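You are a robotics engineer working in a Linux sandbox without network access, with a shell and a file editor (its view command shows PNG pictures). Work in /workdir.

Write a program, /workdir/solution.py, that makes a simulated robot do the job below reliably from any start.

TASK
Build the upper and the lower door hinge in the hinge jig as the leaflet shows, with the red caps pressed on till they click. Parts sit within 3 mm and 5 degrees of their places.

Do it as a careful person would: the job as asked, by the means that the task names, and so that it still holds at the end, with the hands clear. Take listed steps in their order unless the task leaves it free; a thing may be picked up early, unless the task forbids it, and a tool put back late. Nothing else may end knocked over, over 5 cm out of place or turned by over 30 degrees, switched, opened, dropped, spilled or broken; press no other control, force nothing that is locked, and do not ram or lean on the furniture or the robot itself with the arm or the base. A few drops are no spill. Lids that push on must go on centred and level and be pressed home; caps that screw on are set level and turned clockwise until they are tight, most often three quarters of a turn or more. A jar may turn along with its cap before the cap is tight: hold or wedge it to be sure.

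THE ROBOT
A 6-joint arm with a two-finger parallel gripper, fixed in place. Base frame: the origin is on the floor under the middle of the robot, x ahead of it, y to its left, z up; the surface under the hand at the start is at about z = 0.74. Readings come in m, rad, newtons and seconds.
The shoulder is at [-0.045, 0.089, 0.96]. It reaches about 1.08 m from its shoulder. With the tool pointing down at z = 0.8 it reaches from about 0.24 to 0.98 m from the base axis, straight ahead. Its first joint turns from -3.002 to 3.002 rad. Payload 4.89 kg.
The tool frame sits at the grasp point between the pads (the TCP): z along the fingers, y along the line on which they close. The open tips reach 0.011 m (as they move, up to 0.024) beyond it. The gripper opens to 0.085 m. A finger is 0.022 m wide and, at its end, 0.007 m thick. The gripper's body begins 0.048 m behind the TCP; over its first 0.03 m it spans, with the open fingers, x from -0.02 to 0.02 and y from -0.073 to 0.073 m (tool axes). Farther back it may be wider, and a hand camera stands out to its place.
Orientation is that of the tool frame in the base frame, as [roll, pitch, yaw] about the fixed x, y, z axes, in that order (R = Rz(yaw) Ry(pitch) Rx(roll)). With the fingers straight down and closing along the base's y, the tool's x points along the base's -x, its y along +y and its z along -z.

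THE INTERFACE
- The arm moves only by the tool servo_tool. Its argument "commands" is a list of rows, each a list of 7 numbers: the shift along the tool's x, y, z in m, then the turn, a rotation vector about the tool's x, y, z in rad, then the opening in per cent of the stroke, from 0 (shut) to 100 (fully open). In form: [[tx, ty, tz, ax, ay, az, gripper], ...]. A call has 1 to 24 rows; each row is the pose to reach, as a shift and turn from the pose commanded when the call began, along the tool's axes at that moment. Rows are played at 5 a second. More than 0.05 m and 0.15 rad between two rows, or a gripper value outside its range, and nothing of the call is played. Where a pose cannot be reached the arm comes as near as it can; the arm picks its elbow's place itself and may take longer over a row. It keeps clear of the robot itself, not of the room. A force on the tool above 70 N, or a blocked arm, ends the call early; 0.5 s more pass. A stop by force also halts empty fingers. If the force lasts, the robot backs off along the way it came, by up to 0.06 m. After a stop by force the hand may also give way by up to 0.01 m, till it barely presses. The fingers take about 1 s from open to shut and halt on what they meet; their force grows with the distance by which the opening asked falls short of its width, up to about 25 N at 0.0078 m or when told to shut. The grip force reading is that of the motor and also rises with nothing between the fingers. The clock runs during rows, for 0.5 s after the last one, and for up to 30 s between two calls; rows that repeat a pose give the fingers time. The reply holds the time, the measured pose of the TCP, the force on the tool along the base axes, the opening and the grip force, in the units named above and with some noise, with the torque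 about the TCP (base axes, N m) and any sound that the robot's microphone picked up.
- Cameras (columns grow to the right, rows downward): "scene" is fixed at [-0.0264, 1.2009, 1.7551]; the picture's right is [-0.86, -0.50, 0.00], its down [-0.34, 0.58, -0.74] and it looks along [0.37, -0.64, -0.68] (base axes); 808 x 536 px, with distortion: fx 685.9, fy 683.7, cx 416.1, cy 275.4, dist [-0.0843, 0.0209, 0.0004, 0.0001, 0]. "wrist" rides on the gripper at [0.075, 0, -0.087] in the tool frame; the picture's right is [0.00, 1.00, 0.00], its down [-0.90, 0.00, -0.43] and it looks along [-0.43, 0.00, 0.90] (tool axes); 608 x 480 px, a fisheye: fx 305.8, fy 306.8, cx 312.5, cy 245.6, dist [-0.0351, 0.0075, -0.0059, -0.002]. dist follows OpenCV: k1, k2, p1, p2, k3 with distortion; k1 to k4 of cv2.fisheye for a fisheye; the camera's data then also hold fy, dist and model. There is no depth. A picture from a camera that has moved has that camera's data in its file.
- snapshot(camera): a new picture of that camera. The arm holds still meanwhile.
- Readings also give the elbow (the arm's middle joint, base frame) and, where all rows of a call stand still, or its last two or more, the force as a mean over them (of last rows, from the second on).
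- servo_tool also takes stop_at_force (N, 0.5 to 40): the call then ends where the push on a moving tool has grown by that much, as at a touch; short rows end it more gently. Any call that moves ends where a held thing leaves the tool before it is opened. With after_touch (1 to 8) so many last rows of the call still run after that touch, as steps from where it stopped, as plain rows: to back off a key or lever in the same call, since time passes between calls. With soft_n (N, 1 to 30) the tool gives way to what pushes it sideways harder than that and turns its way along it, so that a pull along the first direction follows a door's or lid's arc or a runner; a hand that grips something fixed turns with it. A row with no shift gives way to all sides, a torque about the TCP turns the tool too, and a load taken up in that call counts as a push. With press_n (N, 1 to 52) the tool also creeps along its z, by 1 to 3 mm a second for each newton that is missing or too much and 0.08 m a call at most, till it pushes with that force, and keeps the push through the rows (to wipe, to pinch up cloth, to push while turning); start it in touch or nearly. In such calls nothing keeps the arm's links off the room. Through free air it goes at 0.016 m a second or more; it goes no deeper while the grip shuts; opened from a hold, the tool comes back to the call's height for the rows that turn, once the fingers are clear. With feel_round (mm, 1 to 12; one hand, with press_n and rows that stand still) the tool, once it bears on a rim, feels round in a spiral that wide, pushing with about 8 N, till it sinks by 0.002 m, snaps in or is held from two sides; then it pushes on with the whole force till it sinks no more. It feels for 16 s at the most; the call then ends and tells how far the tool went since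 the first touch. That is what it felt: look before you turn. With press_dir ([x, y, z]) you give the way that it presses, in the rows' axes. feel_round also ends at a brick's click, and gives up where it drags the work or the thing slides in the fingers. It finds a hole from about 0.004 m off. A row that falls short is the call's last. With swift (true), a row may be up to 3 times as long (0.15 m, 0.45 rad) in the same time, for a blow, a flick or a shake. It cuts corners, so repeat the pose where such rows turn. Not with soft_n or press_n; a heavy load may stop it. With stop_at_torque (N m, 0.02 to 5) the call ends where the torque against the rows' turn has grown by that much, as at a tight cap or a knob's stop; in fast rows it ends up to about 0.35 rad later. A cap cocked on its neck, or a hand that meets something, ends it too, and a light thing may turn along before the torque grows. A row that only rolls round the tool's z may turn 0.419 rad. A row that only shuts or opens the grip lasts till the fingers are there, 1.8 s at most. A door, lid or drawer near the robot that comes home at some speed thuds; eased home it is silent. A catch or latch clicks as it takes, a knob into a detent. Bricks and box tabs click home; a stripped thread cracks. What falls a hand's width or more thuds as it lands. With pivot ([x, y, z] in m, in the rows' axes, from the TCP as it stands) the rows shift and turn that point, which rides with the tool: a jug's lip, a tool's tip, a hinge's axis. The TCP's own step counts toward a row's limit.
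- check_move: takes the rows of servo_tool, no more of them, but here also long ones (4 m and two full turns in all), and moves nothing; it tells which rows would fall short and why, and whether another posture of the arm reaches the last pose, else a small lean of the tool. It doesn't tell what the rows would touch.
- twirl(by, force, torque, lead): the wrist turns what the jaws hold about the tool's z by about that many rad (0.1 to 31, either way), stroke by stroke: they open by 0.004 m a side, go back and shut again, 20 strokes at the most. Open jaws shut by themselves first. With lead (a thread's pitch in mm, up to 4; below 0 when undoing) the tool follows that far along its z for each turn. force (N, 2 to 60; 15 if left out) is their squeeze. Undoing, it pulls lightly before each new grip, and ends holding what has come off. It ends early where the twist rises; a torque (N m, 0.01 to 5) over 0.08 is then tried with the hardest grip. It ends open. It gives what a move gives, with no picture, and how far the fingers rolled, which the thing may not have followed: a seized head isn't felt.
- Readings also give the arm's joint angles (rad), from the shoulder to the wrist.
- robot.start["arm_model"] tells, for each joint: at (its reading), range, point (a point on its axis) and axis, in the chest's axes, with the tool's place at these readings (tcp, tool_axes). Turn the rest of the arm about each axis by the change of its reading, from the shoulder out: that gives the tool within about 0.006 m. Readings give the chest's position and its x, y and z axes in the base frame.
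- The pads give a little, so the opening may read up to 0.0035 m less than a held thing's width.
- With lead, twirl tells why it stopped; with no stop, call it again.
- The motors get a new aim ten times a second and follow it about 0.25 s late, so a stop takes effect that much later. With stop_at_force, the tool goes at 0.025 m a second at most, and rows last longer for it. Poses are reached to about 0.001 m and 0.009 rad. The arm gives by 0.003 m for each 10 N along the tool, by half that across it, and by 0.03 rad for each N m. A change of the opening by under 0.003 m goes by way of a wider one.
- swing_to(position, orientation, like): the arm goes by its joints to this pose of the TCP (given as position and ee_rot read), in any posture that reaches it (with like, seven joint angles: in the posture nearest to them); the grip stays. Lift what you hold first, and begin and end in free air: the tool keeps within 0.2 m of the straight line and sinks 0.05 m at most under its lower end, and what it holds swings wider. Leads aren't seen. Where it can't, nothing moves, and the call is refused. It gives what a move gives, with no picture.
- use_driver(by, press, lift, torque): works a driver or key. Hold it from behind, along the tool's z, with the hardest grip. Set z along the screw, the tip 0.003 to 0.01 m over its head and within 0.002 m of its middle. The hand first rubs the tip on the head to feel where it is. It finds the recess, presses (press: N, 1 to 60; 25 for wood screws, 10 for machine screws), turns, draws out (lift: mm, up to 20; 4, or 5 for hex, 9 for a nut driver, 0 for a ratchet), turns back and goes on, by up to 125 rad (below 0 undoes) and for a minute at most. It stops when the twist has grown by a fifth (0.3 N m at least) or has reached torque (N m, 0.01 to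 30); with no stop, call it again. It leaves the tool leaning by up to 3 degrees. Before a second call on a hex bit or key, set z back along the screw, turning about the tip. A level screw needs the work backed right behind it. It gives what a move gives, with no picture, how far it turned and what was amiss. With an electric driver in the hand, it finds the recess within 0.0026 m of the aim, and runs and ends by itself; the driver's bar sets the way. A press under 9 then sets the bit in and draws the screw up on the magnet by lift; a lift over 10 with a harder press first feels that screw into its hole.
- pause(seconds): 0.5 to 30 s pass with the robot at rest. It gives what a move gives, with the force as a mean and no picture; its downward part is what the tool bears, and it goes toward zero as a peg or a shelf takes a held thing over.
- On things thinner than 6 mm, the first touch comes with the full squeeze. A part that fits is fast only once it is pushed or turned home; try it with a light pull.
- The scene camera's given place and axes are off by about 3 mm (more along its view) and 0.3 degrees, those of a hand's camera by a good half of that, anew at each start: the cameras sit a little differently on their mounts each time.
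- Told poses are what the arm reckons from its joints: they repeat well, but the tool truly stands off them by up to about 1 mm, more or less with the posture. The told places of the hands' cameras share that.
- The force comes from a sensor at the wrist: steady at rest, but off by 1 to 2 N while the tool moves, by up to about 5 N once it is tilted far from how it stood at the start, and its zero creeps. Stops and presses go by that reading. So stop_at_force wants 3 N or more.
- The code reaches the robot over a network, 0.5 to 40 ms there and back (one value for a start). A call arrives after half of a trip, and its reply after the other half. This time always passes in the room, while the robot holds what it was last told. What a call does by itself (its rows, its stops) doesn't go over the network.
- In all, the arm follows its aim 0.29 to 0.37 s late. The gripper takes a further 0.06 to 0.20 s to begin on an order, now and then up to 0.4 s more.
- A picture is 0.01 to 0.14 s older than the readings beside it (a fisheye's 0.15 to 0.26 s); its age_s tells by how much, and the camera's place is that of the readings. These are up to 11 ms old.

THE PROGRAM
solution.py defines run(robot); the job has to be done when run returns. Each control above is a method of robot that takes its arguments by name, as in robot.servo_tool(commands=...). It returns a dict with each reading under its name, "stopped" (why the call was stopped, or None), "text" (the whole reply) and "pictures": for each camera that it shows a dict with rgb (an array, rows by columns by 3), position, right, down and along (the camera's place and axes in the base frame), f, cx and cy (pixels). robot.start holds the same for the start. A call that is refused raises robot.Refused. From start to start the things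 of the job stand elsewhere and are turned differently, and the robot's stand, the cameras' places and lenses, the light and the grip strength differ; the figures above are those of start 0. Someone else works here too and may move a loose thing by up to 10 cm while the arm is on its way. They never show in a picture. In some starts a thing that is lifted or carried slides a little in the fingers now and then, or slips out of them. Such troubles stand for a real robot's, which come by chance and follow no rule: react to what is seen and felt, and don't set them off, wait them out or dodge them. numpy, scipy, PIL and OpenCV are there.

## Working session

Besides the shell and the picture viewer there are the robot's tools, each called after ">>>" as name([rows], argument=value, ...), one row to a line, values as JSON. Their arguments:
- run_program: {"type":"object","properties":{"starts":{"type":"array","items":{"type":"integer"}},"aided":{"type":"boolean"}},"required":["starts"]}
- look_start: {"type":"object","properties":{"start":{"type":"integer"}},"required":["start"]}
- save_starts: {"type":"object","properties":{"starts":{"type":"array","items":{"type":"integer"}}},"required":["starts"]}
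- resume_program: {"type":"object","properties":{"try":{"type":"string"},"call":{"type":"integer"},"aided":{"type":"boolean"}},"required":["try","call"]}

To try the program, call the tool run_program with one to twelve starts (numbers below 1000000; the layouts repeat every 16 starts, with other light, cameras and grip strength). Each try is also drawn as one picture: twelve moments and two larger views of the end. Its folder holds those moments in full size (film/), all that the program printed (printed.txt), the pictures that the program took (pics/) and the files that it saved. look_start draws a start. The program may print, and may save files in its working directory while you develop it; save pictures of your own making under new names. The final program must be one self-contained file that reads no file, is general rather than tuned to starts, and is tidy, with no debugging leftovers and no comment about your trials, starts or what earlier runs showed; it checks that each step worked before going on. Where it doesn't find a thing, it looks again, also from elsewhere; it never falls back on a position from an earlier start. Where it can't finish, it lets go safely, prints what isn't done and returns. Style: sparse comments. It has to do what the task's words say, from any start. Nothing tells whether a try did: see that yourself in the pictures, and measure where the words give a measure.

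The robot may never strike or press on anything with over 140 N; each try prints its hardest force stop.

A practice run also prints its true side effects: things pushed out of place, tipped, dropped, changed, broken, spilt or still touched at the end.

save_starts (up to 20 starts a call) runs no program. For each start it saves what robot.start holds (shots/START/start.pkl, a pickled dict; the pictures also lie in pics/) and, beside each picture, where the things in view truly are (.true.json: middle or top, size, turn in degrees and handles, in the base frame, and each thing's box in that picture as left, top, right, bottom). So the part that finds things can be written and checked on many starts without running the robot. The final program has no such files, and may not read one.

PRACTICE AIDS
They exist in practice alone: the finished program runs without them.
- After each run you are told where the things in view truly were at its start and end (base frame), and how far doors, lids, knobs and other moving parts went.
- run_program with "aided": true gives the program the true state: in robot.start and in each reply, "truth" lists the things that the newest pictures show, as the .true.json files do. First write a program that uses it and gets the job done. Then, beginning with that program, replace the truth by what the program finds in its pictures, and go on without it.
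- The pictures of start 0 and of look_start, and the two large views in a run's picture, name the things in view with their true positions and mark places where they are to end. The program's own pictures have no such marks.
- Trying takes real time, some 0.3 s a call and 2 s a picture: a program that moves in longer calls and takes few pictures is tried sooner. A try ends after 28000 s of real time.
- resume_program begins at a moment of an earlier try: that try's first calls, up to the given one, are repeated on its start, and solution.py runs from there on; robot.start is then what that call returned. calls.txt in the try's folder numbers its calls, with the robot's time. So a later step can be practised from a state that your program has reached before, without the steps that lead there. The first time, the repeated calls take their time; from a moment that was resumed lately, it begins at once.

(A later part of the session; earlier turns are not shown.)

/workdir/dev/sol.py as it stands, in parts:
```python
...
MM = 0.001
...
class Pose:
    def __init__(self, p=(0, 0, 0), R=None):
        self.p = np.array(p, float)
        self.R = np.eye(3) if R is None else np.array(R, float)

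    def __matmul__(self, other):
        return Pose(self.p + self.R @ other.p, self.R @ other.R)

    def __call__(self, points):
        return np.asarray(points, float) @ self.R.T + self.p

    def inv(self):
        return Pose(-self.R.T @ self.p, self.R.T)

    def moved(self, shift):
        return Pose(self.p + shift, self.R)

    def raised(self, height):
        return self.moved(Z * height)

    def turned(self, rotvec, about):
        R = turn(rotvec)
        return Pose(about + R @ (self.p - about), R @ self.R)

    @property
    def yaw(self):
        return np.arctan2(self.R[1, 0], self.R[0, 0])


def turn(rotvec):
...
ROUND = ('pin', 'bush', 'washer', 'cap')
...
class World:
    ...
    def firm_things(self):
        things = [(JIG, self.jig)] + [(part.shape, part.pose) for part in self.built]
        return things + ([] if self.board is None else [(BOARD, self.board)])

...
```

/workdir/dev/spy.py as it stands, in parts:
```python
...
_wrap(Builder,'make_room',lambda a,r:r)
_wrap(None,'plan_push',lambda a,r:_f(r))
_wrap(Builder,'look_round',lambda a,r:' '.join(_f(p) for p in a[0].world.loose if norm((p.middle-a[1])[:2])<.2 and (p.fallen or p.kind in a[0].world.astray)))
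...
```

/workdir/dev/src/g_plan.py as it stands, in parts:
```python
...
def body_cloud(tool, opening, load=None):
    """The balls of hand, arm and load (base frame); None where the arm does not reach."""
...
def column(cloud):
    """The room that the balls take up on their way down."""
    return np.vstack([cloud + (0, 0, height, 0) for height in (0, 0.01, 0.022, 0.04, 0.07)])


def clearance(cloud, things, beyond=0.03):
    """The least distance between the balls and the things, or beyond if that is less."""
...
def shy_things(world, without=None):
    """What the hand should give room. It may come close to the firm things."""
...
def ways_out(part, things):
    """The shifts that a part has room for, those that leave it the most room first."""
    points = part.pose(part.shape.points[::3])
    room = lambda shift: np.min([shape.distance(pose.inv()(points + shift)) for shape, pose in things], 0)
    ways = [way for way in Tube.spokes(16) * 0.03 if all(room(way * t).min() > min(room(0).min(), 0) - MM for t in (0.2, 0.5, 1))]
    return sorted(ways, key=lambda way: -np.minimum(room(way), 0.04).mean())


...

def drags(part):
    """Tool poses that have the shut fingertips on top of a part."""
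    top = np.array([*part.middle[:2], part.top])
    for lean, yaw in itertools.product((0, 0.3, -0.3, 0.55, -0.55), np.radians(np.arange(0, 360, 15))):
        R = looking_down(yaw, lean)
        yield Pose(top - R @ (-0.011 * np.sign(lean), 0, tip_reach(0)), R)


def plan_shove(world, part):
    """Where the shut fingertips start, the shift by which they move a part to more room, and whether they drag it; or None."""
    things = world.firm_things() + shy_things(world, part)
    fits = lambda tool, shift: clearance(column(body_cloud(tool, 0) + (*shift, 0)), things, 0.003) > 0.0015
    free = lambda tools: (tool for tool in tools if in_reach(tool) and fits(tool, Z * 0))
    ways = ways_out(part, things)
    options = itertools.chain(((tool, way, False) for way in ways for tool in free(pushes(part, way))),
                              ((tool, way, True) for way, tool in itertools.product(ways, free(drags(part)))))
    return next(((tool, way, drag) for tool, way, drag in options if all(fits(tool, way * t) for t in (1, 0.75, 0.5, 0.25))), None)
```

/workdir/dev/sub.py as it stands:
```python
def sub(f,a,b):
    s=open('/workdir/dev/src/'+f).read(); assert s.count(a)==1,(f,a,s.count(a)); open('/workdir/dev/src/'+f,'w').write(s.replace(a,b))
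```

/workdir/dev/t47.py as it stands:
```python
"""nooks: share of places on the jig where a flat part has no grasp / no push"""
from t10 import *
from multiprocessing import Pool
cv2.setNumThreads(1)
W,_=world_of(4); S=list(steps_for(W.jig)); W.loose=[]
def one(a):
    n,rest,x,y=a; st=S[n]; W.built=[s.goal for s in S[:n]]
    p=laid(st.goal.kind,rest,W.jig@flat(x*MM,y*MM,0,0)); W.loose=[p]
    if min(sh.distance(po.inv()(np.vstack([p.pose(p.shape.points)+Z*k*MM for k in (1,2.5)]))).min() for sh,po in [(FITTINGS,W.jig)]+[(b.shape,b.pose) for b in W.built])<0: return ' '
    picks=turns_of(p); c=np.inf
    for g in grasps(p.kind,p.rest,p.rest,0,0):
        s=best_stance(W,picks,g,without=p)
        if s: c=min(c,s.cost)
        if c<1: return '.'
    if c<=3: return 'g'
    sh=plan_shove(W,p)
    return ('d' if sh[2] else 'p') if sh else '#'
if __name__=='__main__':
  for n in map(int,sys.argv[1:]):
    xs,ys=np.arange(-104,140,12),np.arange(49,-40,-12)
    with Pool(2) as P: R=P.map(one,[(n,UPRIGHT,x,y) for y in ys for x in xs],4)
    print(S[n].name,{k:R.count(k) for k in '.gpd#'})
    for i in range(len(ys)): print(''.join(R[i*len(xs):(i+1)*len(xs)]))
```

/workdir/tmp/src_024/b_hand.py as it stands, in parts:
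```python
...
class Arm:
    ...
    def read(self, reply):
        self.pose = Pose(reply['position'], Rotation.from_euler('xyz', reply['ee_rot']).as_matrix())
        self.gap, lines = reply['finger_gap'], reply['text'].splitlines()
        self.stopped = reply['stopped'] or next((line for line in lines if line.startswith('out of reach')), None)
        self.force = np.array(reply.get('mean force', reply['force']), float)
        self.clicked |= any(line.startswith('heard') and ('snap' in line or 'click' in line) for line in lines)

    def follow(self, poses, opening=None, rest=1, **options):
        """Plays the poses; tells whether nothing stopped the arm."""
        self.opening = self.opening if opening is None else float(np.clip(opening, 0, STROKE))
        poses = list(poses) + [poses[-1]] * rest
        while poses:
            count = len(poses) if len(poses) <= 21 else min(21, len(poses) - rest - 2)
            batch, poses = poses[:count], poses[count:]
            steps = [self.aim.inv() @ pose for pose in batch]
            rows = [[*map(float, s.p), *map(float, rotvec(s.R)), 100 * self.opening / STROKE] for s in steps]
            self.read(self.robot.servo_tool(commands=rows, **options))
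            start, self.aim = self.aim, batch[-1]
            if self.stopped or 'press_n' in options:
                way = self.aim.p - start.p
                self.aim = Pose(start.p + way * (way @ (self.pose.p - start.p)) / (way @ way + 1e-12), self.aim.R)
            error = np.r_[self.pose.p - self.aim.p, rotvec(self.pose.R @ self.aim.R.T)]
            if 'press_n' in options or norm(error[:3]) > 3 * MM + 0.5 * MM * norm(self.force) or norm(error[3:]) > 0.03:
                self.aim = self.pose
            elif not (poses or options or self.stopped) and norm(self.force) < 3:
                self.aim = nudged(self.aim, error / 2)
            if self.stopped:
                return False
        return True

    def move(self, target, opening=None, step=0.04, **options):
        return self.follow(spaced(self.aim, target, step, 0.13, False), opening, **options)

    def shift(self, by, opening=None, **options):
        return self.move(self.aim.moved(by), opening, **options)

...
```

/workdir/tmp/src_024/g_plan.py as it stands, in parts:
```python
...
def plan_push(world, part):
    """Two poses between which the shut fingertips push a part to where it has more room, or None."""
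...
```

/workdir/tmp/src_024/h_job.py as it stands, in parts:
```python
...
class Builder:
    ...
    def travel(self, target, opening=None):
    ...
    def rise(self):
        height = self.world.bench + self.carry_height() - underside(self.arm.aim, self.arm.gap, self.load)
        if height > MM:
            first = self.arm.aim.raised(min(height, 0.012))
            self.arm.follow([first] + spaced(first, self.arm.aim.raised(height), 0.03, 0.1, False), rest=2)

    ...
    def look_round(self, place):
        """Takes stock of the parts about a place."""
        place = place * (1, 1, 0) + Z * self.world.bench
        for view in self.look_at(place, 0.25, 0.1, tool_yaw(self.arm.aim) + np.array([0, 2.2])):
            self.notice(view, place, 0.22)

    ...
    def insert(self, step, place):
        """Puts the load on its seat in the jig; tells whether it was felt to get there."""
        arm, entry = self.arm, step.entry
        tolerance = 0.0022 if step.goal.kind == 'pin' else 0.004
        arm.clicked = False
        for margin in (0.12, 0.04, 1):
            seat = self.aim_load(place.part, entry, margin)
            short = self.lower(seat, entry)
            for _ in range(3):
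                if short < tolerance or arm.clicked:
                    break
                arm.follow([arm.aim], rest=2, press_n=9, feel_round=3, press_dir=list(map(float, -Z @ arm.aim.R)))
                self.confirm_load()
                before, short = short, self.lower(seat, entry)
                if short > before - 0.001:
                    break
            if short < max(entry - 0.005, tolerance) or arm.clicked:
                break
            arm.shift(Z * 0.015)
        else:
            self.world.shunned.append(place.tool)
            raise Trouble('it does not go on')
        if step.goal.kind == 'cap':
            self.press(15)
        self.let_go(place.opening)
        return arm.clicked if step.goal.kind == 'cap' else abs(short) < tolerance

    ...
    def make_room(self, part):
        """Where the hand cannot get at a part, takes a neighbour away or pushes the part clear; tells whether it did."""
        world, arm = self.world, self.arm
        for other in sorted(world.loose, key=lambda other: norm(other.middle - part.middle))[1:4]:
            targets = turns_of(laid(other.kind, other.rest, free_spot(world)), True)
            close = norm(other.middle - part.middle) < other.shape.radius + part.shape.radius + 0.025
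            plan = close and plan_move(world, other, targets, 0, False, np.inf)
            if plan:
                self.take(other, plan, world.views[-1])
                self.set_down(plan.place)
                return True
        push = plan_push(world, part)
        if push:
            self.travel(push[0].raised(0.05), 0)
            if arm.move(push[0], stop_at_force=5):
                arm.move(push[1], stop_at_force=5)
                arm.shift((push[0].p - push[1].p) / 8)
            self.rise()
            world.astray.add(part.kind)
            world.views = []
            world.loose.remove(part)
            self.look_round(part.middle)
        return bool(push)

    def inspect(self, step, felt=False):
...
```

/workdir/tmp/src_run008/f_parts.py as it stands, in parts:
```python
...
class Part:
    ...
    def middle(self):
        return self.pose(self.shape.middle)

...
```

```bash
cd /workdir/dev; python - <<'E'
from sub import sub
sub('g_plan.py',"""    points = part.pose(part.shape.points[::3])
    room = lambda shift""","""    points = part.pose(part.shape.points[::3]) + Z * 0.002
    room = lambda shift""")
sub('g_plan.py','''def drags(part):
    """Tool poses that have the shut fingertips on top of a part."""
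    top = np.array([*part.middle[:2], part.top])
''','''def drags(part, way):
    """Tool poses that have the shut fingertips on top of a part, towards its leading side."""
    top = np.array([*part.middle[:2], part.top]) + way / 6
''')
s=open('src/g_plan.py').read()
i=s.index('def plan_shove(')
s=s[:i]+'''def plan_shove(world, part):
    """Where the shut fingertips start, the shift by which they move a part to more room, and whether they drag it; or None."""
    things = world.firm_things() + shy_things(world, part)
    for drag, way in itertools.product((False, True) if part.kind in ROUND else (False,), ways_out(part, things)):
        for tool in filter(in_reach, (drags if drag else pushes)(part, way)):
            cloud = column(body_cloud(tool, 0))
            if all(clearance(cloud + (*way * t, 0), things, 0.003) > 0.0015 for t in np.linspace(0, 1, 5)):
                return tool, way, drag
    return None
'''
open('src/g_plan.py','w').write(s)
sub('h_job.py','''        """Where the hand cannot get at a part, takes a neighbour away or pushes the part clear; tells whether it did."""
        world, arm = self.world, self.arm
''','''        """Where the hand cannot get at a part, takes a neighbour away or shoves the part clear; tells whether it did."""
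        world = self.world
''')
sub('h_job.py','''        push = plan_push(world, part)
        if push:
            self.travel(push[0].raised(0.05), 0)
            if arm.move(push[0], stop_at_force=5):
                arm.move(push[1], stop_at_force=5)
                arm.shift((push[0].p - push[1].p) / 8)
            self.rise()
            world.astray.add(part.kind)
            world.views = []
            world.loose.remove(part)
            self.look_round(part.middle)
        return bool(push)
''','''        plan = plan_shove(world, part)
        if plan:
            self.shove(part, *plan)
        return bool(plan)

    def shove(self, part, tool, way, drag):
        """Pushes a part from behind or drags it by its top, and looks where it has got to."""
        world, arm = self.world, self.arm
        self.travel(tool.raised(0.05), 0)
        if drag:
            arm.move(tool.raised(0.005), stop_at_force=5)
            arm.move(tool.raised(part.middle[2] - part.top - MM), step=0.002, stop_at_force=5)
            if arm.pose.p[2] < tool.p[2] + 0.003:
                arm.shift(way, step=0.003, press_n=4, press_dir=arm.downward, stop_at_force=15)
        elif arm.move(tool, stop_at_force=5):
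            arm.shift(way, stop_at_force=5)
            arm.shift(-way / 8)
        self.rise()
        world.astray.add(part.kind)
        world.views = []
        world.loose.remove(part)
        self.look_round(part.middle)
''')
sub('h_job.py',"press_dir=list(map(float, -Z @ arm.aim.R)))","press_dir=arm.downward)")
sub('b_hand.py','''    def follow(self, poses''','''    @property
    def downward(self):
        return list(map(float, -Z @ self.aim.R))

    def follow(self, poses''')
E
sed -i "s/_wrap(None,'plan_push'/_wrap(None,'plan_shove'/" spy.py; python build.py; OMP_NUM_THREADS=1 OPENBLAS_NUM_THREADS=1 timeout 500 python t47.py 10; cat resume.py
```

```text
washer of the upper hinge {'.': 32, 'g': 2, 'p': 0, 'd': 15, '#': 8}
       d...        dg
         ..d#   ##   
         ..dd   ##   
d        ...d    #   
g        ...     #   
.        ...d    #   
..       ....   dd   
...dd    ......ddd   
import pickle as _pk2
_FROM={}
for _l in open('/workdir/dev/resume.txt'):
    _r,_c=_l.split(); _log,_views,_=_pk2.load(open(f'/workdir/runs/{_r}/log.pkl','rb')); _c=int(_c)
    _FROM[_r,_c]=(np.array(_log[_c-1][2]['position']),[v for v in _views if v['call']>=_c][0]); del _log,_views
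_survey0=Builder.survey
def _bearings(b):
    p=np.array(b.robot.start['position']); _,st=min(_FROM.values(),key=lambda f:norm(f[0]-p)); W=st['world']
    w=b.world=World(Pose(*W['jig'])); w.astray=set(W['astray']); w.board=Pose(*W['board']); w.leaflet=Pose(*W['leaflet'])
    w.loose=[Part(a,r,Pose(p,R),q,di) for a,r,p,R,q,di in W['loose']]; b.mount=Pose(*st['mount']); b.tint=st['tint']
    def once():
        del b.survey; w.built=[s.goal for s in b.steps[:len(W['built'])]]; b.surveys=1; b.recover(b.left_to_do()[0])
    b.survey=once
Builder.get_bearings=_bearings
_todo0=Builder.left_to_do
def _todo1(b):
    left=_todo0(b); b._n=getattr(b,'_n',None) or (len(b.world.built) if 'survey' not in b.__dict__ else None)
    if b._n is not None and len(b.world.built)>b._n: raise SystemError('STEP DONE')
    return left
Builder.left_to_do=_todo1
```

```bash
cd /workdir/dev; ls; ls src; wc -l src/*; cat build.py; cat resume.py; ls /workdir/runs | tail -30
```

```text
build.py
chaos.py
chaos2.py
collect.py
cs.py
ds.py
fing.py
fitlib.py
geo.py
jig.py
jig2.py
jig3.py
jig4.py
jigpar.pkl
jigpar2.pkl
jigpar_1.0.pkl
jigpar_1.6.pkl
jigpar_2.2.pkl
lg.py
mv.py
parts.py
probe.py
rel.py
resume.py
resume.txt
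sm.py
small.py
sol.py
spy.py
src
sub.py
t1.py
t10.py
t11.py
t12.py
t13.py
t14.py
t15.py
t16.py
t17.py
t18.py
t19.py
t2.py
t20.py
t21.py
t22.py
t23.py
t24.py
t25.py
t26.py
t27.py
t28.py
t29.py
t3.py
t30.py
t31.py
t32.py
t33.py
t34.py
t35.py
t36.py
t37.py
t38.py
t39.py
t4.py
t40.py
t41.py
t42.py
t43.py
t44.py
t45.py
t46.py
t47.py
t5.py
t6.py
t7.py
t8.py
t9.py
x1.py
a_shapes.py
b_hand.py
c_view.py
d_fixtures.py
e_fit.py
f_parts.py
g_plan.py
h_job.py
   221 src/a_shapes.py
   153 src/b_hand.py
   128 src/c_view.py
   104 src/d_fixtures.py
   137 src/e_fit.py
   330 src/f_parts.py
   373 src/g_plan.py
   547 src/h_job.py
  1993 total
import glob,sys,os
here=os.path.dirname(os.path.abspath(__file__))
src=''.join(open(f).read() for f in sorted(glob.glob(here+'/src/*.py')))
open(here+'/sol.py','w').write(src)
if len(sys.argv)>1:
    for extra in sys.argv[1:]:
        if extra!='final': src+='\n\n'+open(here+'/'+extra).read()
    open(here+'/../solution.py','w').write(src)
import pickle as _pk2
_FROM={}
for _l in open('/workdir/dev/resume.txt'):
    _r,_c=_l.split(); _log,_views,_=_pk2.load(open(f'/workdir/runs/{_r}/log.pkl','rb')); _c=int(_c)
    _FROM[_r,_c]=(np.array(_log[_c-1][2]['position']),[v for v in _views if v['call']>=_c][0]); del _log,_views
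_survey0=Builder.survey
def _bearings(b):
    p=np.array(b.robot.start['position']); _,st=min(_FROM.values(),key=lambda f:norm(f[0]-p)); W=st['world']
    w=b.world=World(Pose(*W['jig'])); w.astray=set(W['astray']); w.board=Pose(*W['board']); w.leaflet=Pose(*W['leaflet'])
    w.loose=[Part(a,r,Pose(p,R),q,di) for a,r,p,R,q,di in W['loose']]; b.mount=Pose(*st['mount']); b.tint=st['tint']
    def once():
        del b.survey; w.built=[s.goal for s in b.steps[:len(W['built'])]]; b.surveys=1; b.recover(b.left_to_do()[0])
    b.survey=once
Builder.get_bearings=_bearings
_todo0=Builder.left_to_do
def _todo1(b):
    left=_todo0(b); b._n=getattr(b,'_n',None) or (len(b.world.built) if 'survey' not in b.__dict__ else None)
    if b._n is not None and len(b.world.built)>b._n: raise SystemError('STEP DONE')
    return left
Builder.left_to_do=_todo1
020_start133
020_start134
020_start135
021_start136
021_start137
021_start138
021_start139
021_start140
021_start141
021_start142
021_start143
022_start144
022_start145
022_start146
022_start147
022_start148
022_start149
022_start150
022_start151
023_start151
024_start113
024_start116
024_start151
024_start69
025_start161
025_start163
025_start164
025_start168
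025_start172
025_start175
```

```bash
cd /workdir/dev; cat src/h_job.py
```

```text
# ---------------------------------------------------------------- the job

# The leaflet's steps: part, which way up, turn, height of its seat over the jig, how far over that it is let go,
# and how far the fingertips stay over its underside (mm).
LEAFLET_STEPS = (('pin', UPRIGHT, 0, 0, 0, 0), ('bracket', UPRIGHT, 0, 5.6, 0, 0), ('bush', UPRIGHT, 0, 25.6, 0, 0),
                 ('leaf', UPRIGHT, -np.pi / 2, 29.6, 0, 0), ('bush', INVERTED, 0, 43.6, 2, 10),
                 ('washer', UPRIGHT, 0, 59.6, 0, -2), ('cap', UPRIGHT, 0, 64.5, 0, 0))
PIN_TIP, RING_HEIGHT = 74 * MM, 4 * MM
SHANK = Shape(*SHAPES['pin'].solids[1:])
SURVEY = ((-0.33, -0.14), (-0.33, 0.15), (0.0, 0.17), (0.33, 0.15), (0.33, -0.14), (0.0, -0.17))
SURVEY_STYLES = ((1, 0, 0.29), (0.6, -1.2, 0.25), (1.4, 1.2, 0.25), (1.15, 2.4, 0.22))
MOST_TRIES = 14


class Step:
    """A part's place in the jig. Perched is the part, with a view of it, while it is on its pin but not on its seat."""

    def __init__(self, name, goal, gap, ledge, entry):
        self.name, self.goal, self.ledge, self.entry = name, goal, ledge, entry
        self.release = goal.at(goal.pose.raised(gap))
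        self.tries, self.trouble, self.perched = 0, None, None


def steps_for(jig):
    for name, rest, yaw, seat, gap, ledge in LEAFLET_STEPS:
        for (x, _), size, hinge in zip(STATIONS, ('short', 'long'), ('upper', 'lower')):
            kind = name if name in ROUND else f'{size} {name}'
            pose = jig @ flat(x * MM, 0, seat * MM, yaw) @ Pose(lie(kind, rest).p * Z, lie(kind, rest).R)
            yield Step(f"{'top ' * (rest == INVERTED)}{name} of the {hinge} hinge", Part(kind, rest, pose),
                       gap * MM, ledge * MM, RING_HEIGHT if name == 'pin' else PIN_TIP - seat * MM)


class Trouble(Exception):
    """A step went wrong; it may be tried again."""


def tool_yaw(tool):
    return np.arctan2(-tool.R[0, 1], tool.R[1, 1])


def seen_at(distance, angle, aside):
    """The point of the tool frame at a distance from the camera, some way towards the fingers and aside."""
    return MOUNT.p + distance * turn((-aside, -angle, 0)) @ Z


def slanting(views, part):
    return [view for view in views if norm((view.pose.p - part.middle)[:2]) > 0.22 * (view.pose.p - part.middle)[2]]


def find_in_jig(views, world, step, highest=0.0):
    """A step's part as the views show it, on its seat or up to a height over it; None if they do not show it there."""
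    goal, best, most = step.goal, None, 0.53
    # An empty ring looks like a pin's head, so a pin is told by its shank, seen from aside.
    shape, views = (SHANK, slanting(views, goal)) if goal.kind == 'pin' else (goal.shape, views)
    screens = [thing for thing in world.screens(goal.middle) if thing[1] is not goal.pose]
    for height in np.arange(0, highest + MM, 0.004) if views else ():
        spread = np.array([0.5 * MM, 0.5 * MM, 0.0015, 0.015, 0.015, 0.02]) * (3 if height else 1)
        pose, share, _ = refine(views, shape, goal.pose.raised(height), spread, (5, 4, 3, 2)[not height:], screens)
        if goal.kind in ('bush', 'washer', 'cap'):
            share *= 0.35 + 0.65 * np.mean([colour_support(view, goal.at(pose), BY_HUE) for view in views])
        if share - 0.05 * bool(height) > most and pose.p[2] > goal.pose.p[2] - 0.003:
            best, most = goal.at(pose), share - 0.05 * bool(height)
    return best


def is_seated(part, goal):
    return part is not None and norm(part.pose.p - goal.pose.p) < 0.0028 and norm(rotvec(part.pose.R @ goal.pose.R.T)) < 0.08


class Builder:
    def __init__(self, robot):
        self.robot, self.arm = robot, Arm(robot)
        self.mount, self.tint = MOUNT, None
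        self.world = self.load = self.as_gripped = self.grasp = None
        self.steps, self.surveys = [], 0

    # ------------------------------------------------------------ moving and looking

    def picture(self, camera='wrist'):
        picture = self.robot.snapshot(camera=camera)['pictures'][camera]
        return View(picture, self.arm.pose, self.arm.gap, self.mount, self.tint) if camera == 'wrist' else View(picture)

    def carry_height(self):
        """Loads are carried low: just clear of the tallest part that is still to be fitted."""
        if self.load is None or self.world.off_jig(self.arm.aim.p) < 0.02:
            return CARRY_HEIGHT
        return min(CARRY_HEIGHT, 0.035 + max([0.016] + [step.goal.shape.high[2] for step in self.left_to_do()[1:]]))

    def travel(self, target, opening=None):
        world, start, height = self.world, self.arm.aim, self.carry_height()
        hand = self.arm.gap if opening is None else opening, self.load
        onto_jig = self.load is not None and world.off_jig(target.p) < 0.02 < world.off_jig(start.p)
        stop = porch(world, start, target, *hand, height) if onto_jig else None
        legs = stop and [route(world, start, stop, *hand, height), route(world, stop, target, *hand)]
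        path = legs[0] + legs[1] if legs and all(legs) else route(world, start, target, *hand, CARRY_HEIGHT if onto_jig else height)
        if path is None:
            raise Trouble('there is no clear way for the arm')
        self.arm.follow(path, opening, rest=2)
        self.confirm_load()
        if self.arm.stopped or norm(self.arm.pose.p - target.p) > 0.01:
            raise Trouble('the arm was held up on its way')

    def rise(self):
        height = self.world.bench + self.carry_height() - underside(self.arm.aim, self.arm.gap, self.load)
        if height > MM:
            first = self.arm.aim.raised(min(height, 0.012))
            self.arm.follow([first] + spaced(first, self.arm.aim.raised(height), 0.03, 0.1, False), rest=2)

    def look_at(self, target, distance, angle, yaws, aside=0.0):
        """Views of a point with the tool at about these yaws, as far as the arm gets there."""
        base, views = posture(self.arm.aim)[0], []
        for yaw in sorted(yaws, key=lambda yaw: wrap(yaw - base), reverse=bool(wrap(tool_yaw(self.arm.aim) - base) > 0)):
            tool = viewpoint(self.world, target, seen_at(distance, angle, aside), yaw)
            if tool is not None:
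                with contextlib.suppress(Trouble):
                    self.travel(tool, STROKE)
                    views.append(self.picture())
        self.world.views = (self.world.views + views)[-12:]
        return views

    def look_at_jig(self, spin=0.0):
        return self.look_at(self.world.jig((0.015, 0.015, 0.03)), 0.21, 0.15, self.world.front + spin + np.array([-1.2, 1.2]))

    # ------------------------------------------------------------ finding things

    def locate_jig(self):
        """Finds the jig from afar; where the arm hides it, the arm draws back and looks from other sides."""
        start, arm = self.robot.start['pictures'], self.arm
        scene, wrist = View(start['scene']), View(start['wrist'], arm.pose, arm.gap)
        self.tint = wrist.tint
        for spin in (0, 1.5, -1.5, 2.8, None):
            jig, quality = max((find_jig([view]) for view in (scene, wrist)), key=lambda found: found[1])
            if quality > 0.38:
                return jig, scene
            if spin is not None:
                base = posture(arm.aim)[0]
                arm.follow(spaced(arm.aim, pose_at([base, 0.42, 1.2, -0.3, 0, spin]), 0.045, 0.135, True), STROKE, rest=2)
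                scene, wrist = self.picture('scene'), self.picture()
        raise Trouble('the jig is not to be seen')

    def get_bearings(self):
        """Measures the jig, and the wrist camera's seat with it, from four sides."""
        jig, scene = self.locate_jig()
        world = self.world = World(jig)
        self.find_fixtures([scene])
        for attempt in range(3):
            views = self.look_at(world.jig((0.025, 0.01, 0.015)), 0.17, 0.3, world.front + attempt + np.arange(4) * np.pi / 2)
            jig, quality = find_jig(views)
            world.jig = jig if quality > 0.4 else world.jig
            jig, mount, quality = calibrate(views, world.jig)
            if quality > 0.6:
                world.jig, world.views, self.mount = jig, [], mount
                return
        raise Trouble('the jig could not be measured')

    def find_fixtures(self, views):
        world = self.world
        board, quality = find_board(views, world.jig)
        if quality > 0.25:
            world.board = board
        if world.board is not None:
            world.board, _, _ = refine(views, BOARD, world.board, (0.005, 0.005, 1e-4, 1e-4, 1e-4, 0.03), (8, 6, 4, 3, 2),
                                       world.screens(world.jig.p))
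        leaflet, quality = find_leaflet(views, world.jig)
        if quality > 0.25:
            world.leaflet = leaflet

    def survey(self):
        """Looks over the whole bench, each time from somewhat different places."""
        world, views = self.world, []
        spread, spin, distance = SURVEY_STYLES[self.surveys % len(SURVEY_STYLES)]
        self.surveys += 1
        for x, y in SURVEY:
            views += self.look_at(world.jig((spread * x, spread * y, -JIG_THICKNESS)), distance, 0.12, [world.front + spin])
        self.find_fixtures(views)
        for view in views:
            self.notice(view)

    def notice(self, view, near=None, within=np.inf):
        """Brings the list of loose parts up to date with a view; returns those that it saw."""
        world = self.world
        found, known, figure = find_parts(view, world, near, within), world.free_area(view), world.figure(view)
        for old in list(world.loose):
            twins = [new for new in found if collide(new, old) or norm((new.middle - old.middle)[:2]) < 0.015]
            distance = norm(old.middle - view.pose.p)
            in_view = distance < SIGHT and view.within(view.project(old.pose(old.shape.hull)), known).mean() > 0.8
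            searched = (near is None or norm((old.middle - near)[:2]) < within) and distance < 1.15 * old.doubt
            if in_view and searched and not twins:
                again = settle_on_edges([view], world, old)
                twins = [again] if again.outline > 0.62 else []
                found += twins
            if twins and old.doubt < 0.8 * min(new.doubt for new in twins) and old.quality > 0.62:
                found = [new for new in found if new not in twins]
            elif twins or in_view and (figure[view.silhouette(old.shape, old.pose) > 0].mean() < 0.12 or searched and old.quality < 0.7):
                world.loose.remove(old)
        world.loose += found
        return found

    def look_round(self, place):
        """Takes stock of the parts about a place."""
        place = place * (1, 1, 0) + Z * self.world.bench
        for view in self.look_at(place, 0.25, 0.1, tool_yaw(self.arm.aim) + np.array([0, 2.2])):
            self.notice(view, place, 0.22)

    def candidates(self, goal, choosy):
        """The loose parts that would do for a goal, the most promising first."""
        perched = [step.perched[0] for step in self.steps if step.perched]
        parts = [part for part in self.world.loose if part.kind == goal.kind and part not in perched
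                 and not (choosy and part.kind == 'bush' and part.spins and part.rest != goal.rest and part.kind not in self.world.astray)]
        return sorted(parts, key=lambda part: 0.3 * (part.rest != goal.rest) + 0.3 * (part.spins and part.rest != goal.rest)
                      - min(part.quality, 0.7) + 0.1 * norm((part.middle - self.arm.pose.p)[:2]) - (self.world.off_jig(part.middle) < 0)
                      + 0.25 * sum(norm(tool.p - part.middle) < 0.06 for tool in self.world.shunned))

    def suspects(self, goal):
        """The parts seen only from afar that may have been taken for something else."""
        kinds = [part.kind for part in self.world.loose + self.world.built]
        return [part for part in self.world.loose if (part.kind in ROUND) == (goal.kind in ROUND) and part.doubt > 0.24
                and (part.quality < 0.62 or part.fallen or kinds.count(part.kind) > sum(s.goal.kind == part.kind for s in self.steps))]

    def seek(self, step):
        """A part for a step, as seen just now from close by, and that view."""
        world, goal, surveys = self.world, step.release, 0
        for attempt in range(12):
            parts = self.candidates(goal, not surveys) or self.suspects(goal)
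            if not parts and surveys == 2:
                break
            if not parts:
                if surveys:
                    world.astray.add(goal.kind)
                self.survey()
                surveys += 1
                continue
            part = parts[0]
            plan = part.kind == goal.kind and not part.fallen and plan_move(world, part, turns_of(goal), step.ledge, True, np.inf)
            yaw = tool_yaw(plan.pick.tool if plan else self.arm.aim) + 0.9 * (attempt // 2 + step.tries // 3)
            views = self.look_at(part.middle, 0.2, 0.05, [yaw], 0.35 * (-1) ** (attempt + step.tries))
            part.doubt = np.inf
            found = self.notice(views[0], part.middle, 0.15) if views else []
            world.loose = [other for other in world.loose if other is not part]
            for new in self.candidates(goal, not surveys):
                if new in found and norm((new.middle - part.middle)[:2]) < 0.04 and new.doubt < 0.26 + 0.05 * attempt:
                    return new, views[0]
            if part.kind == goal.kind and not any(new.kind == goal.kind and norm(new.middle - part.middle) < 0.12 for new in found):
                self.look_round(part.middle)
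        step.tries += 3
        raise Trouble('it is nowhere to be seen')

    # ------------------------------------------------------------ handling

    def take(self, part, plan, view):
        """Hovers over the part, makes sure that it is still there, and grips it."""
        arm, world, grasp, pick = self.arm, self.world, plan.grasp, plan.pick
        height = max(headroom(part, grasp, pick.tool) + 0.016, 0.035)
        world.shunned.append(pick.tool)
        self.travel(pick.tool.raised(height), pick.opening)
        close = self.picture()
        now = settle_on_edges([close], world, pick.part, 0.7)
        if now.outline < min(0.45, 0.7 * part.outline) or norm(now.middle - part.middle) > 0.003:
            raise Trouble('it is no longer where it was')
        now = settle_on_edges([view, close], world, now, 0.6)
        tool = now.pose @ grasp.tool
        arm.move(tool.raised(height - 0.008))
        arm.move(tool, stop_at_force=6)
        if arm.pose.p[2] > tool.p[2] + 0.002:
            world.astray.add(part.kind)
            raise Trouble('the fingers met something')
        arm.settle(tool, Z * 0.02, 0.9 * MM)
        off = (arm.pose.inv() @ now.pose)(grasp.point) - grasp.tool.inv()(grasp.point)
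        arm.grip(0)
        if not -0.0036 < arm.gap - grasp.width < 0.0016:
            arm.grip(pick.opening)
            world.astray.add(part.kind)
            raise Trouble('the fingers did not close on it as they should')
        world.shunned.pop()
        world.loose.remove(part)
        self.load = self.as_gripped = plan.place.part.at(grasp.tool.inv().moved(off * (1, 0, 1)))
        self.grasp = grasp
        self.rise()
        self.confirm_load()

    def confirm_load(self):
        if self.load is not None and (self.arm.gap < self.grasp.width - 0.004 or 'left the tool' in (self.arm.stopped or '')):
            self.world.astray.add(self.load.kind)
            self.load = None
            raise Trouble('it slipped from the fingers')

    def measure_load(self, margin):
        """Looks whether the part has slid or swung between the pads; such a reading has to fit better by a margin."""
        view, load = self.picture(), self.as_gripped
        point, camera, down = load.pose(self.grasp.point), self.mount.inv(), -Z @ view.tool.R * (1, 0, 1)
        held = lambda x: load.pose.turned(Y * x[2], point).moved(np.cross(Y, down) * x[0] + down * x[1])
        sight = Sight(view, load.shape, lambda x: camera @ held(x), [(pads(view.gap), view.tool)], view.beside_links)
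        x = adjust([sight], (0.3 * MM, 0.3 * MM, 0.005), (3, 2))
        plain = best = sight.support(x)[0]
        swings = [(0, 0), *itertools.product((-0.2, -0.1, 0.1, 0.2), [0] if load.kind in ROUND else [0, -0.02, 0.02])]
        for slide, (swing, lever) in itertools.product((0, 0.003, 0.006, 0.009), swings):
            spread = 0.15 * MM + abs(swing * lever) / 3, 0.004, 0.1 + abs(swing) / 2
            trial = adjust([sight], spread, (5, 3, 2), (swing * lever, slide, swing))
            share = sight.support(trial)[0]
            if share > max(best, plain + margin) and (abs(trial[1]) > 0.0028 or abs(trial[2]) > 0.08):
                x, best = trial, share
        self.load = load.at(held(x))

    def aim_load(self, target, entry, margin=0.12):
        """Brings the load over its target; returns the tool's pose at the seat."""
        self.travel((target.pose @ self.load.pose.inv()).raised(entry + 0.016))
        self.measure_load(margin)
        seat = target.pose @ self.load.pose.inv()
        if skeleton(seat) is None:
            raise Trouble('it has swung too far in the fingers')
        self.arm.move(seat.raised(entry + 0.003))
        self.arm.settle(seat.raised(entry + 0.003), self.load.pose.p, 0.7 * MM)
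        self.confirm_load()
        return seat

    def lower(self, seat, entry):
        """Lowers the load by touch, slowly where it may catch; tells how far short of the seat it stopped."""
        arm = self.arm
        heights, height = [], arm.aim.p[2] - seat.p[2]
        while height > -0.005:
            height -= 0.002 if height > entry - 0.004 or height < 0.018 else 0.005
            heights.append(arm.aim.raised(seat.p[2] + height - arm.aim.p[2]))
        if heights:
            arm.follow(heights, stop_at_force=5)
        self.confirm_load()
        return arm.pose.p[2] - seat.p[2]

    def let_go(self, opening):
        self.arm.grip(opening)
        self.load = None
        self.rise()

    def set_down(self, place):
        self.lower(self.aim_load(place.part, 0.003), 0.003)
        self.let_go(place.opening)
        self.world.loose.append(Part(place.part.kind, place.part.rest, place.part.pose, 0.7, 0.3))

    def insert(self, step, place):
        """Puts the load on its seat in the jig; tells whether it was felt to get there."""
        arm, entry = self.arm, step.entry
        tolerance = 0.0022 if step.goal.kind == 'pin' else 0.004
        arm.clicked = False
        for margin in (0.12, 0.04, 1):
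            seat = self.aim_load(place.part, entry, margin)
            short = self.lower(seat, entry)
            for _ in range(3):
                if short < tolerance or arm.clicked:
                    break
                arm.follow([arm.aim], rest=2, press_n=9, feel_round=3, press_dir=arm.downward)
                self.confirm_load()
                before, short = short, self.lower(seat, entry)
                if short > before - 0.001:
                    break
            if short < max(entry - 0.005, tolerance) or arm.clicked:
                break
            arm.shift(Z * 0.015)
        else:
            self.world.shunned.append(place.tool)
            raise Trouble('it does not go on')
        if step.goal.kind == 'cap':
            self.press(15)
        self.let_go(place.opening)
        return arm.clicked if step.goal.kind == 'cap' else abs(short) < tolerance

    def press(self, force):
        """Pushes down, a little at a time, till the cap clicks or the force is reached."""
        arm, pushed = self.arm, 0
        while not arm.clicked and arm.force[2] < force and pushed < force / 1500:
            pushed += 0.003
            arm.shift(-Z * 0.003, rest=2)
        if arm.force[2] > 4:
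            arm.shift(Z * min(pushed, arm.force[2] / 2500))

    def press_cap(self, cap, goal):
        """Presses on a cap's top with the shut fingertips; tells whether it clicked or would go no further."""
        arm = self.arm
        top = Pose(goal.pose(Z * (goal.shape.high[2] + tip_reach(0))), looking_down(self.world.front))
        self.travel(top.raised(cap.pose.p[2] - goal.pose.p[2] + 0.02), 0)
        arm.move(top.raised(-0.003), step=0.003, stop_at_force=5)
        arm.clicked = False
        self.press(45)
        home = arm.clicked or abs(arm.pose.p[2] - top.p[2]) < 0.0015
        self.rise()
        return home

    def free_hand(self):
        """Takes the hand up, and sets down what it still holds."""
        self.rise()
        self.confirm_load()
        if self.load is not None:
            spot = laid(self.load.kind, self.load.rest, free_spot(self.world))
            place = best_stance(self.world, turns_of(spot, True), self.grasp, lambda tool: norm(rotvec(tool.R @ self.arm.aim.R.T)))
            if place is None:
                raise Trouble('there is no place to set it down')
            self.set_down(place)

    # ------------------------------------------------------------ the steps

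    def work_on(self, step):
        """Takes a part into the jig or, if it lies awkwardly, one move nearer to that. Strays are first taken off the jig."""
        world, perched, step.perched = self.world, step.perched, None
        strays = {part.kind for part in world.loose if world.off_jig(part.middle) < 0 and not perched} - {step.goal.kind}
        job = next((later for later in self.left_to_do() if later.goal.kind in strays and step.tries < 6), step)
        part, view = perched or self.seek(job)
        plan = plan_transfer(world, part, job.release, job.ledge, job is step)
        if (plan is None or plan.pick.cost > 3) and self.make_room(part):
            return
        if plan is None:
            world.shunned.append(part.pose)
            raise Trouble('the hand cannot get at it')
        self.take(part, plan, view)
        if not plan.into_jig:
            return self.set_down(plan.place)
        felt = self.insert(step, plan.place)
        if felt and is_seated(find_in_jig([self.picture()], world, step), step.goal):
            world.built.append(step.goal)
        else:
            self.inspect(step, felt)

    def make_room(self, part):
        """Where the hand cannot get at a part, takes a neighbour away or shoves the part clear; tells whether it did."""
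        world = self.world
        for other in sorted(world.loose, key=lambda other: norm(other.middle - part.middle))[1:4]:
            targets = turns_of(laid(other.kind, other.rest, free_spot(world)), True)
            close = norm(other.middle - part.middle) < other.shape.radius + part.shape.radius + 0.025
            plan = close and plan_move(world, other, targets, 0, False, np.inf)
            if plan:
                self.take(other, plan, world.views[-1])
                self.set_down(plan.place)
                return True
        plan = plan_shove(world, part)
        if plan:
            self.shove(part, *plan)
        return bool(plan)

    def shove(self, part, tool, way, drag):
        """Pushes a part from behind or drags it by its top, and looks where it has got to."""
        world, arm = self.world, self.arm
        self.travel(tool.raised(0.05), 0)
        if drag:
            arm.move(tool.raised(0.005), stop_at_force=5)
            arm.move(tool.raised(part.middle[2] - part.top - MM), step=0.002, stop_at_force=5)
            if arm.pose.p[2] < tool.p[2] + 0.003:
                arm.shift(way, step=0.003, press_n=4, press_dir=arm.downward, stop_at_force=15)
        elif arm.move(tool, stop_at_force=5):
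            arm.shift(way, stop_at_force=5)
            arm.shift(-way / 8)
        self.rise()
        world.astray.add(part.kind)
        world.views = []
        world.loose.remove(part)
        self.look_round(part.middle)

    def inspect(self, step, felt=False):
        """Looks at the jig: do bare pins still stand, is the step's part on its pin, and what lies about there?"""
        world, views = self.world, self.look_at_jig(0.4 * (step.tries % 3 - 1))
        for pin, bracket in zip(self.steps[:2], self.steps[2:4]):
            bare = pin.goal in world.built and bracket.goal not in world.built
            if bare and slanting(views, pin.goal) and not find_in_jig(views, world, pin):
                if bracket is not step or not find_in_jig(views, world, step, step.entry):
                    world.built.remove(pin.goal)
                    world.astray.add('pin')
        part = find_in_jig(views, world, step, step.entry)
        if part and step.goal.kind == 'cap' and not felt:
            done = self.press_cap(part, step.goal)
        else:
            done = is_seated(part, step.goal) or felt and part is None and step.goal.kind != 'pin'
        if done:
            world.built.append(step.goal)
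            return
        world.astray.add(step.goal.kind)
        for view in views:
            self.notice(view, world.jig((0.03, 0.02, 0)), 0.22)
        if part:
            world.loose = [other for other in world.loose if not collide(other, part)] + [part]
            step.perched, step.trouble = (part, views[-1]), 'it does not go down to its seat'

    def recover(self, step):
        """After a mishap: frees the hand and looks at what has happened."""
        world, place = self.world, self.arm.pose.p
        self.free_hand()
        world.views, world.loose = [], [part for part in world.loose if not part.leans or norm(part.middle - place) > 0.15]
        if step.goal.kind in world.astray and (world.off_jig(place) < 0.1 or step.tries > 3):
            self.inspect(step)
        if step.goal not in world.built and not step.perched:
            self.look_round(place)

    def check_hinges(self):
        """The steps whose parts are not seen in their places, of those that can be seen at the end."""
        steps = [step for step in self.steps if step.goal.kind not in ('pin', 'bush', 'washer')]
        for spin in (0, 0.7, -0.7):
            views = self.look_at_jig(spin) if steps else []
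            steps = [step for step in steps if not is_seated(find_in_jig(views, self.world, step), step.goal)]
        return steps

    def left_to_do(self):
        return [step for step in self.steps if step.goal not in self.world.built]

    def build(self):
        self.get_bearings()
        world, self.steps = self.world, list(steps_for(self.world.jig))
        self.survey()
        while self.left_to_do():
            step = self.left_to_do()[0]
            step.tries += 1
            if step.tries > MOST_TRIES:
                raise Trouble(f'at the {step.name}, {step.trouble or "it does not get there"}')
            try:
                self.work_on(step)
            except (Trouble, self.robot.Refused) as trouble:
                step.trouble = trouble
                print(f'The {step.name} needs another go: {trouble}.')
                for _ in range(3):
                    with contextlib.suppress(Trouble, self.robot.Refused):
                        self.recover(step)
                        break
                if self.load is not None:
                    raise
            if step.goal in world.built:
                in_order = [part.kind for part in world.loose if not part.leans and world.off_jig(part.middle) > 0.03]
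                needed = [later.goal.kind for later in self.left_to_do()]
                world.astray = {kind for kind in world.astray if in_order.count(kind) < needed.count(kind)}

    def withdraw(self):
        """Lets go of what the hand may still hold, on the first thing below it, and takes the hand clear."""
        if self.load is not None:
            self.arm.shift(-Z * 0.15, step=0.01, stop_at_force=5)
            self.let_go(self.grasp.width + 0.014)
        if self.world is not None:
            self.rise()
            if skeleton(self.arm.aim.raised(0.06)) is not None:
                self.arm.shift(Z * 0.06)


def run(robot):
    builder = Builder(robot)
    try:
        builder.build()
        unseen = ', '.join(step.name for step in builder.check_hinges())
        print(f'All parts are fitted, but these are not seen in their places: {unseen}.' if unseen else 'Both hinges are built.')
    except Exception as trouble:
        left = ', '.join(step.name for step in builder.left_to_do()) if builder.steps else 'both hinges'
        print(f'Stopped: {trouble}. Not done: {left or "the last check"}.')
    with contextlib.suppress(robot.Refused):
        builder.withdraw()
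```

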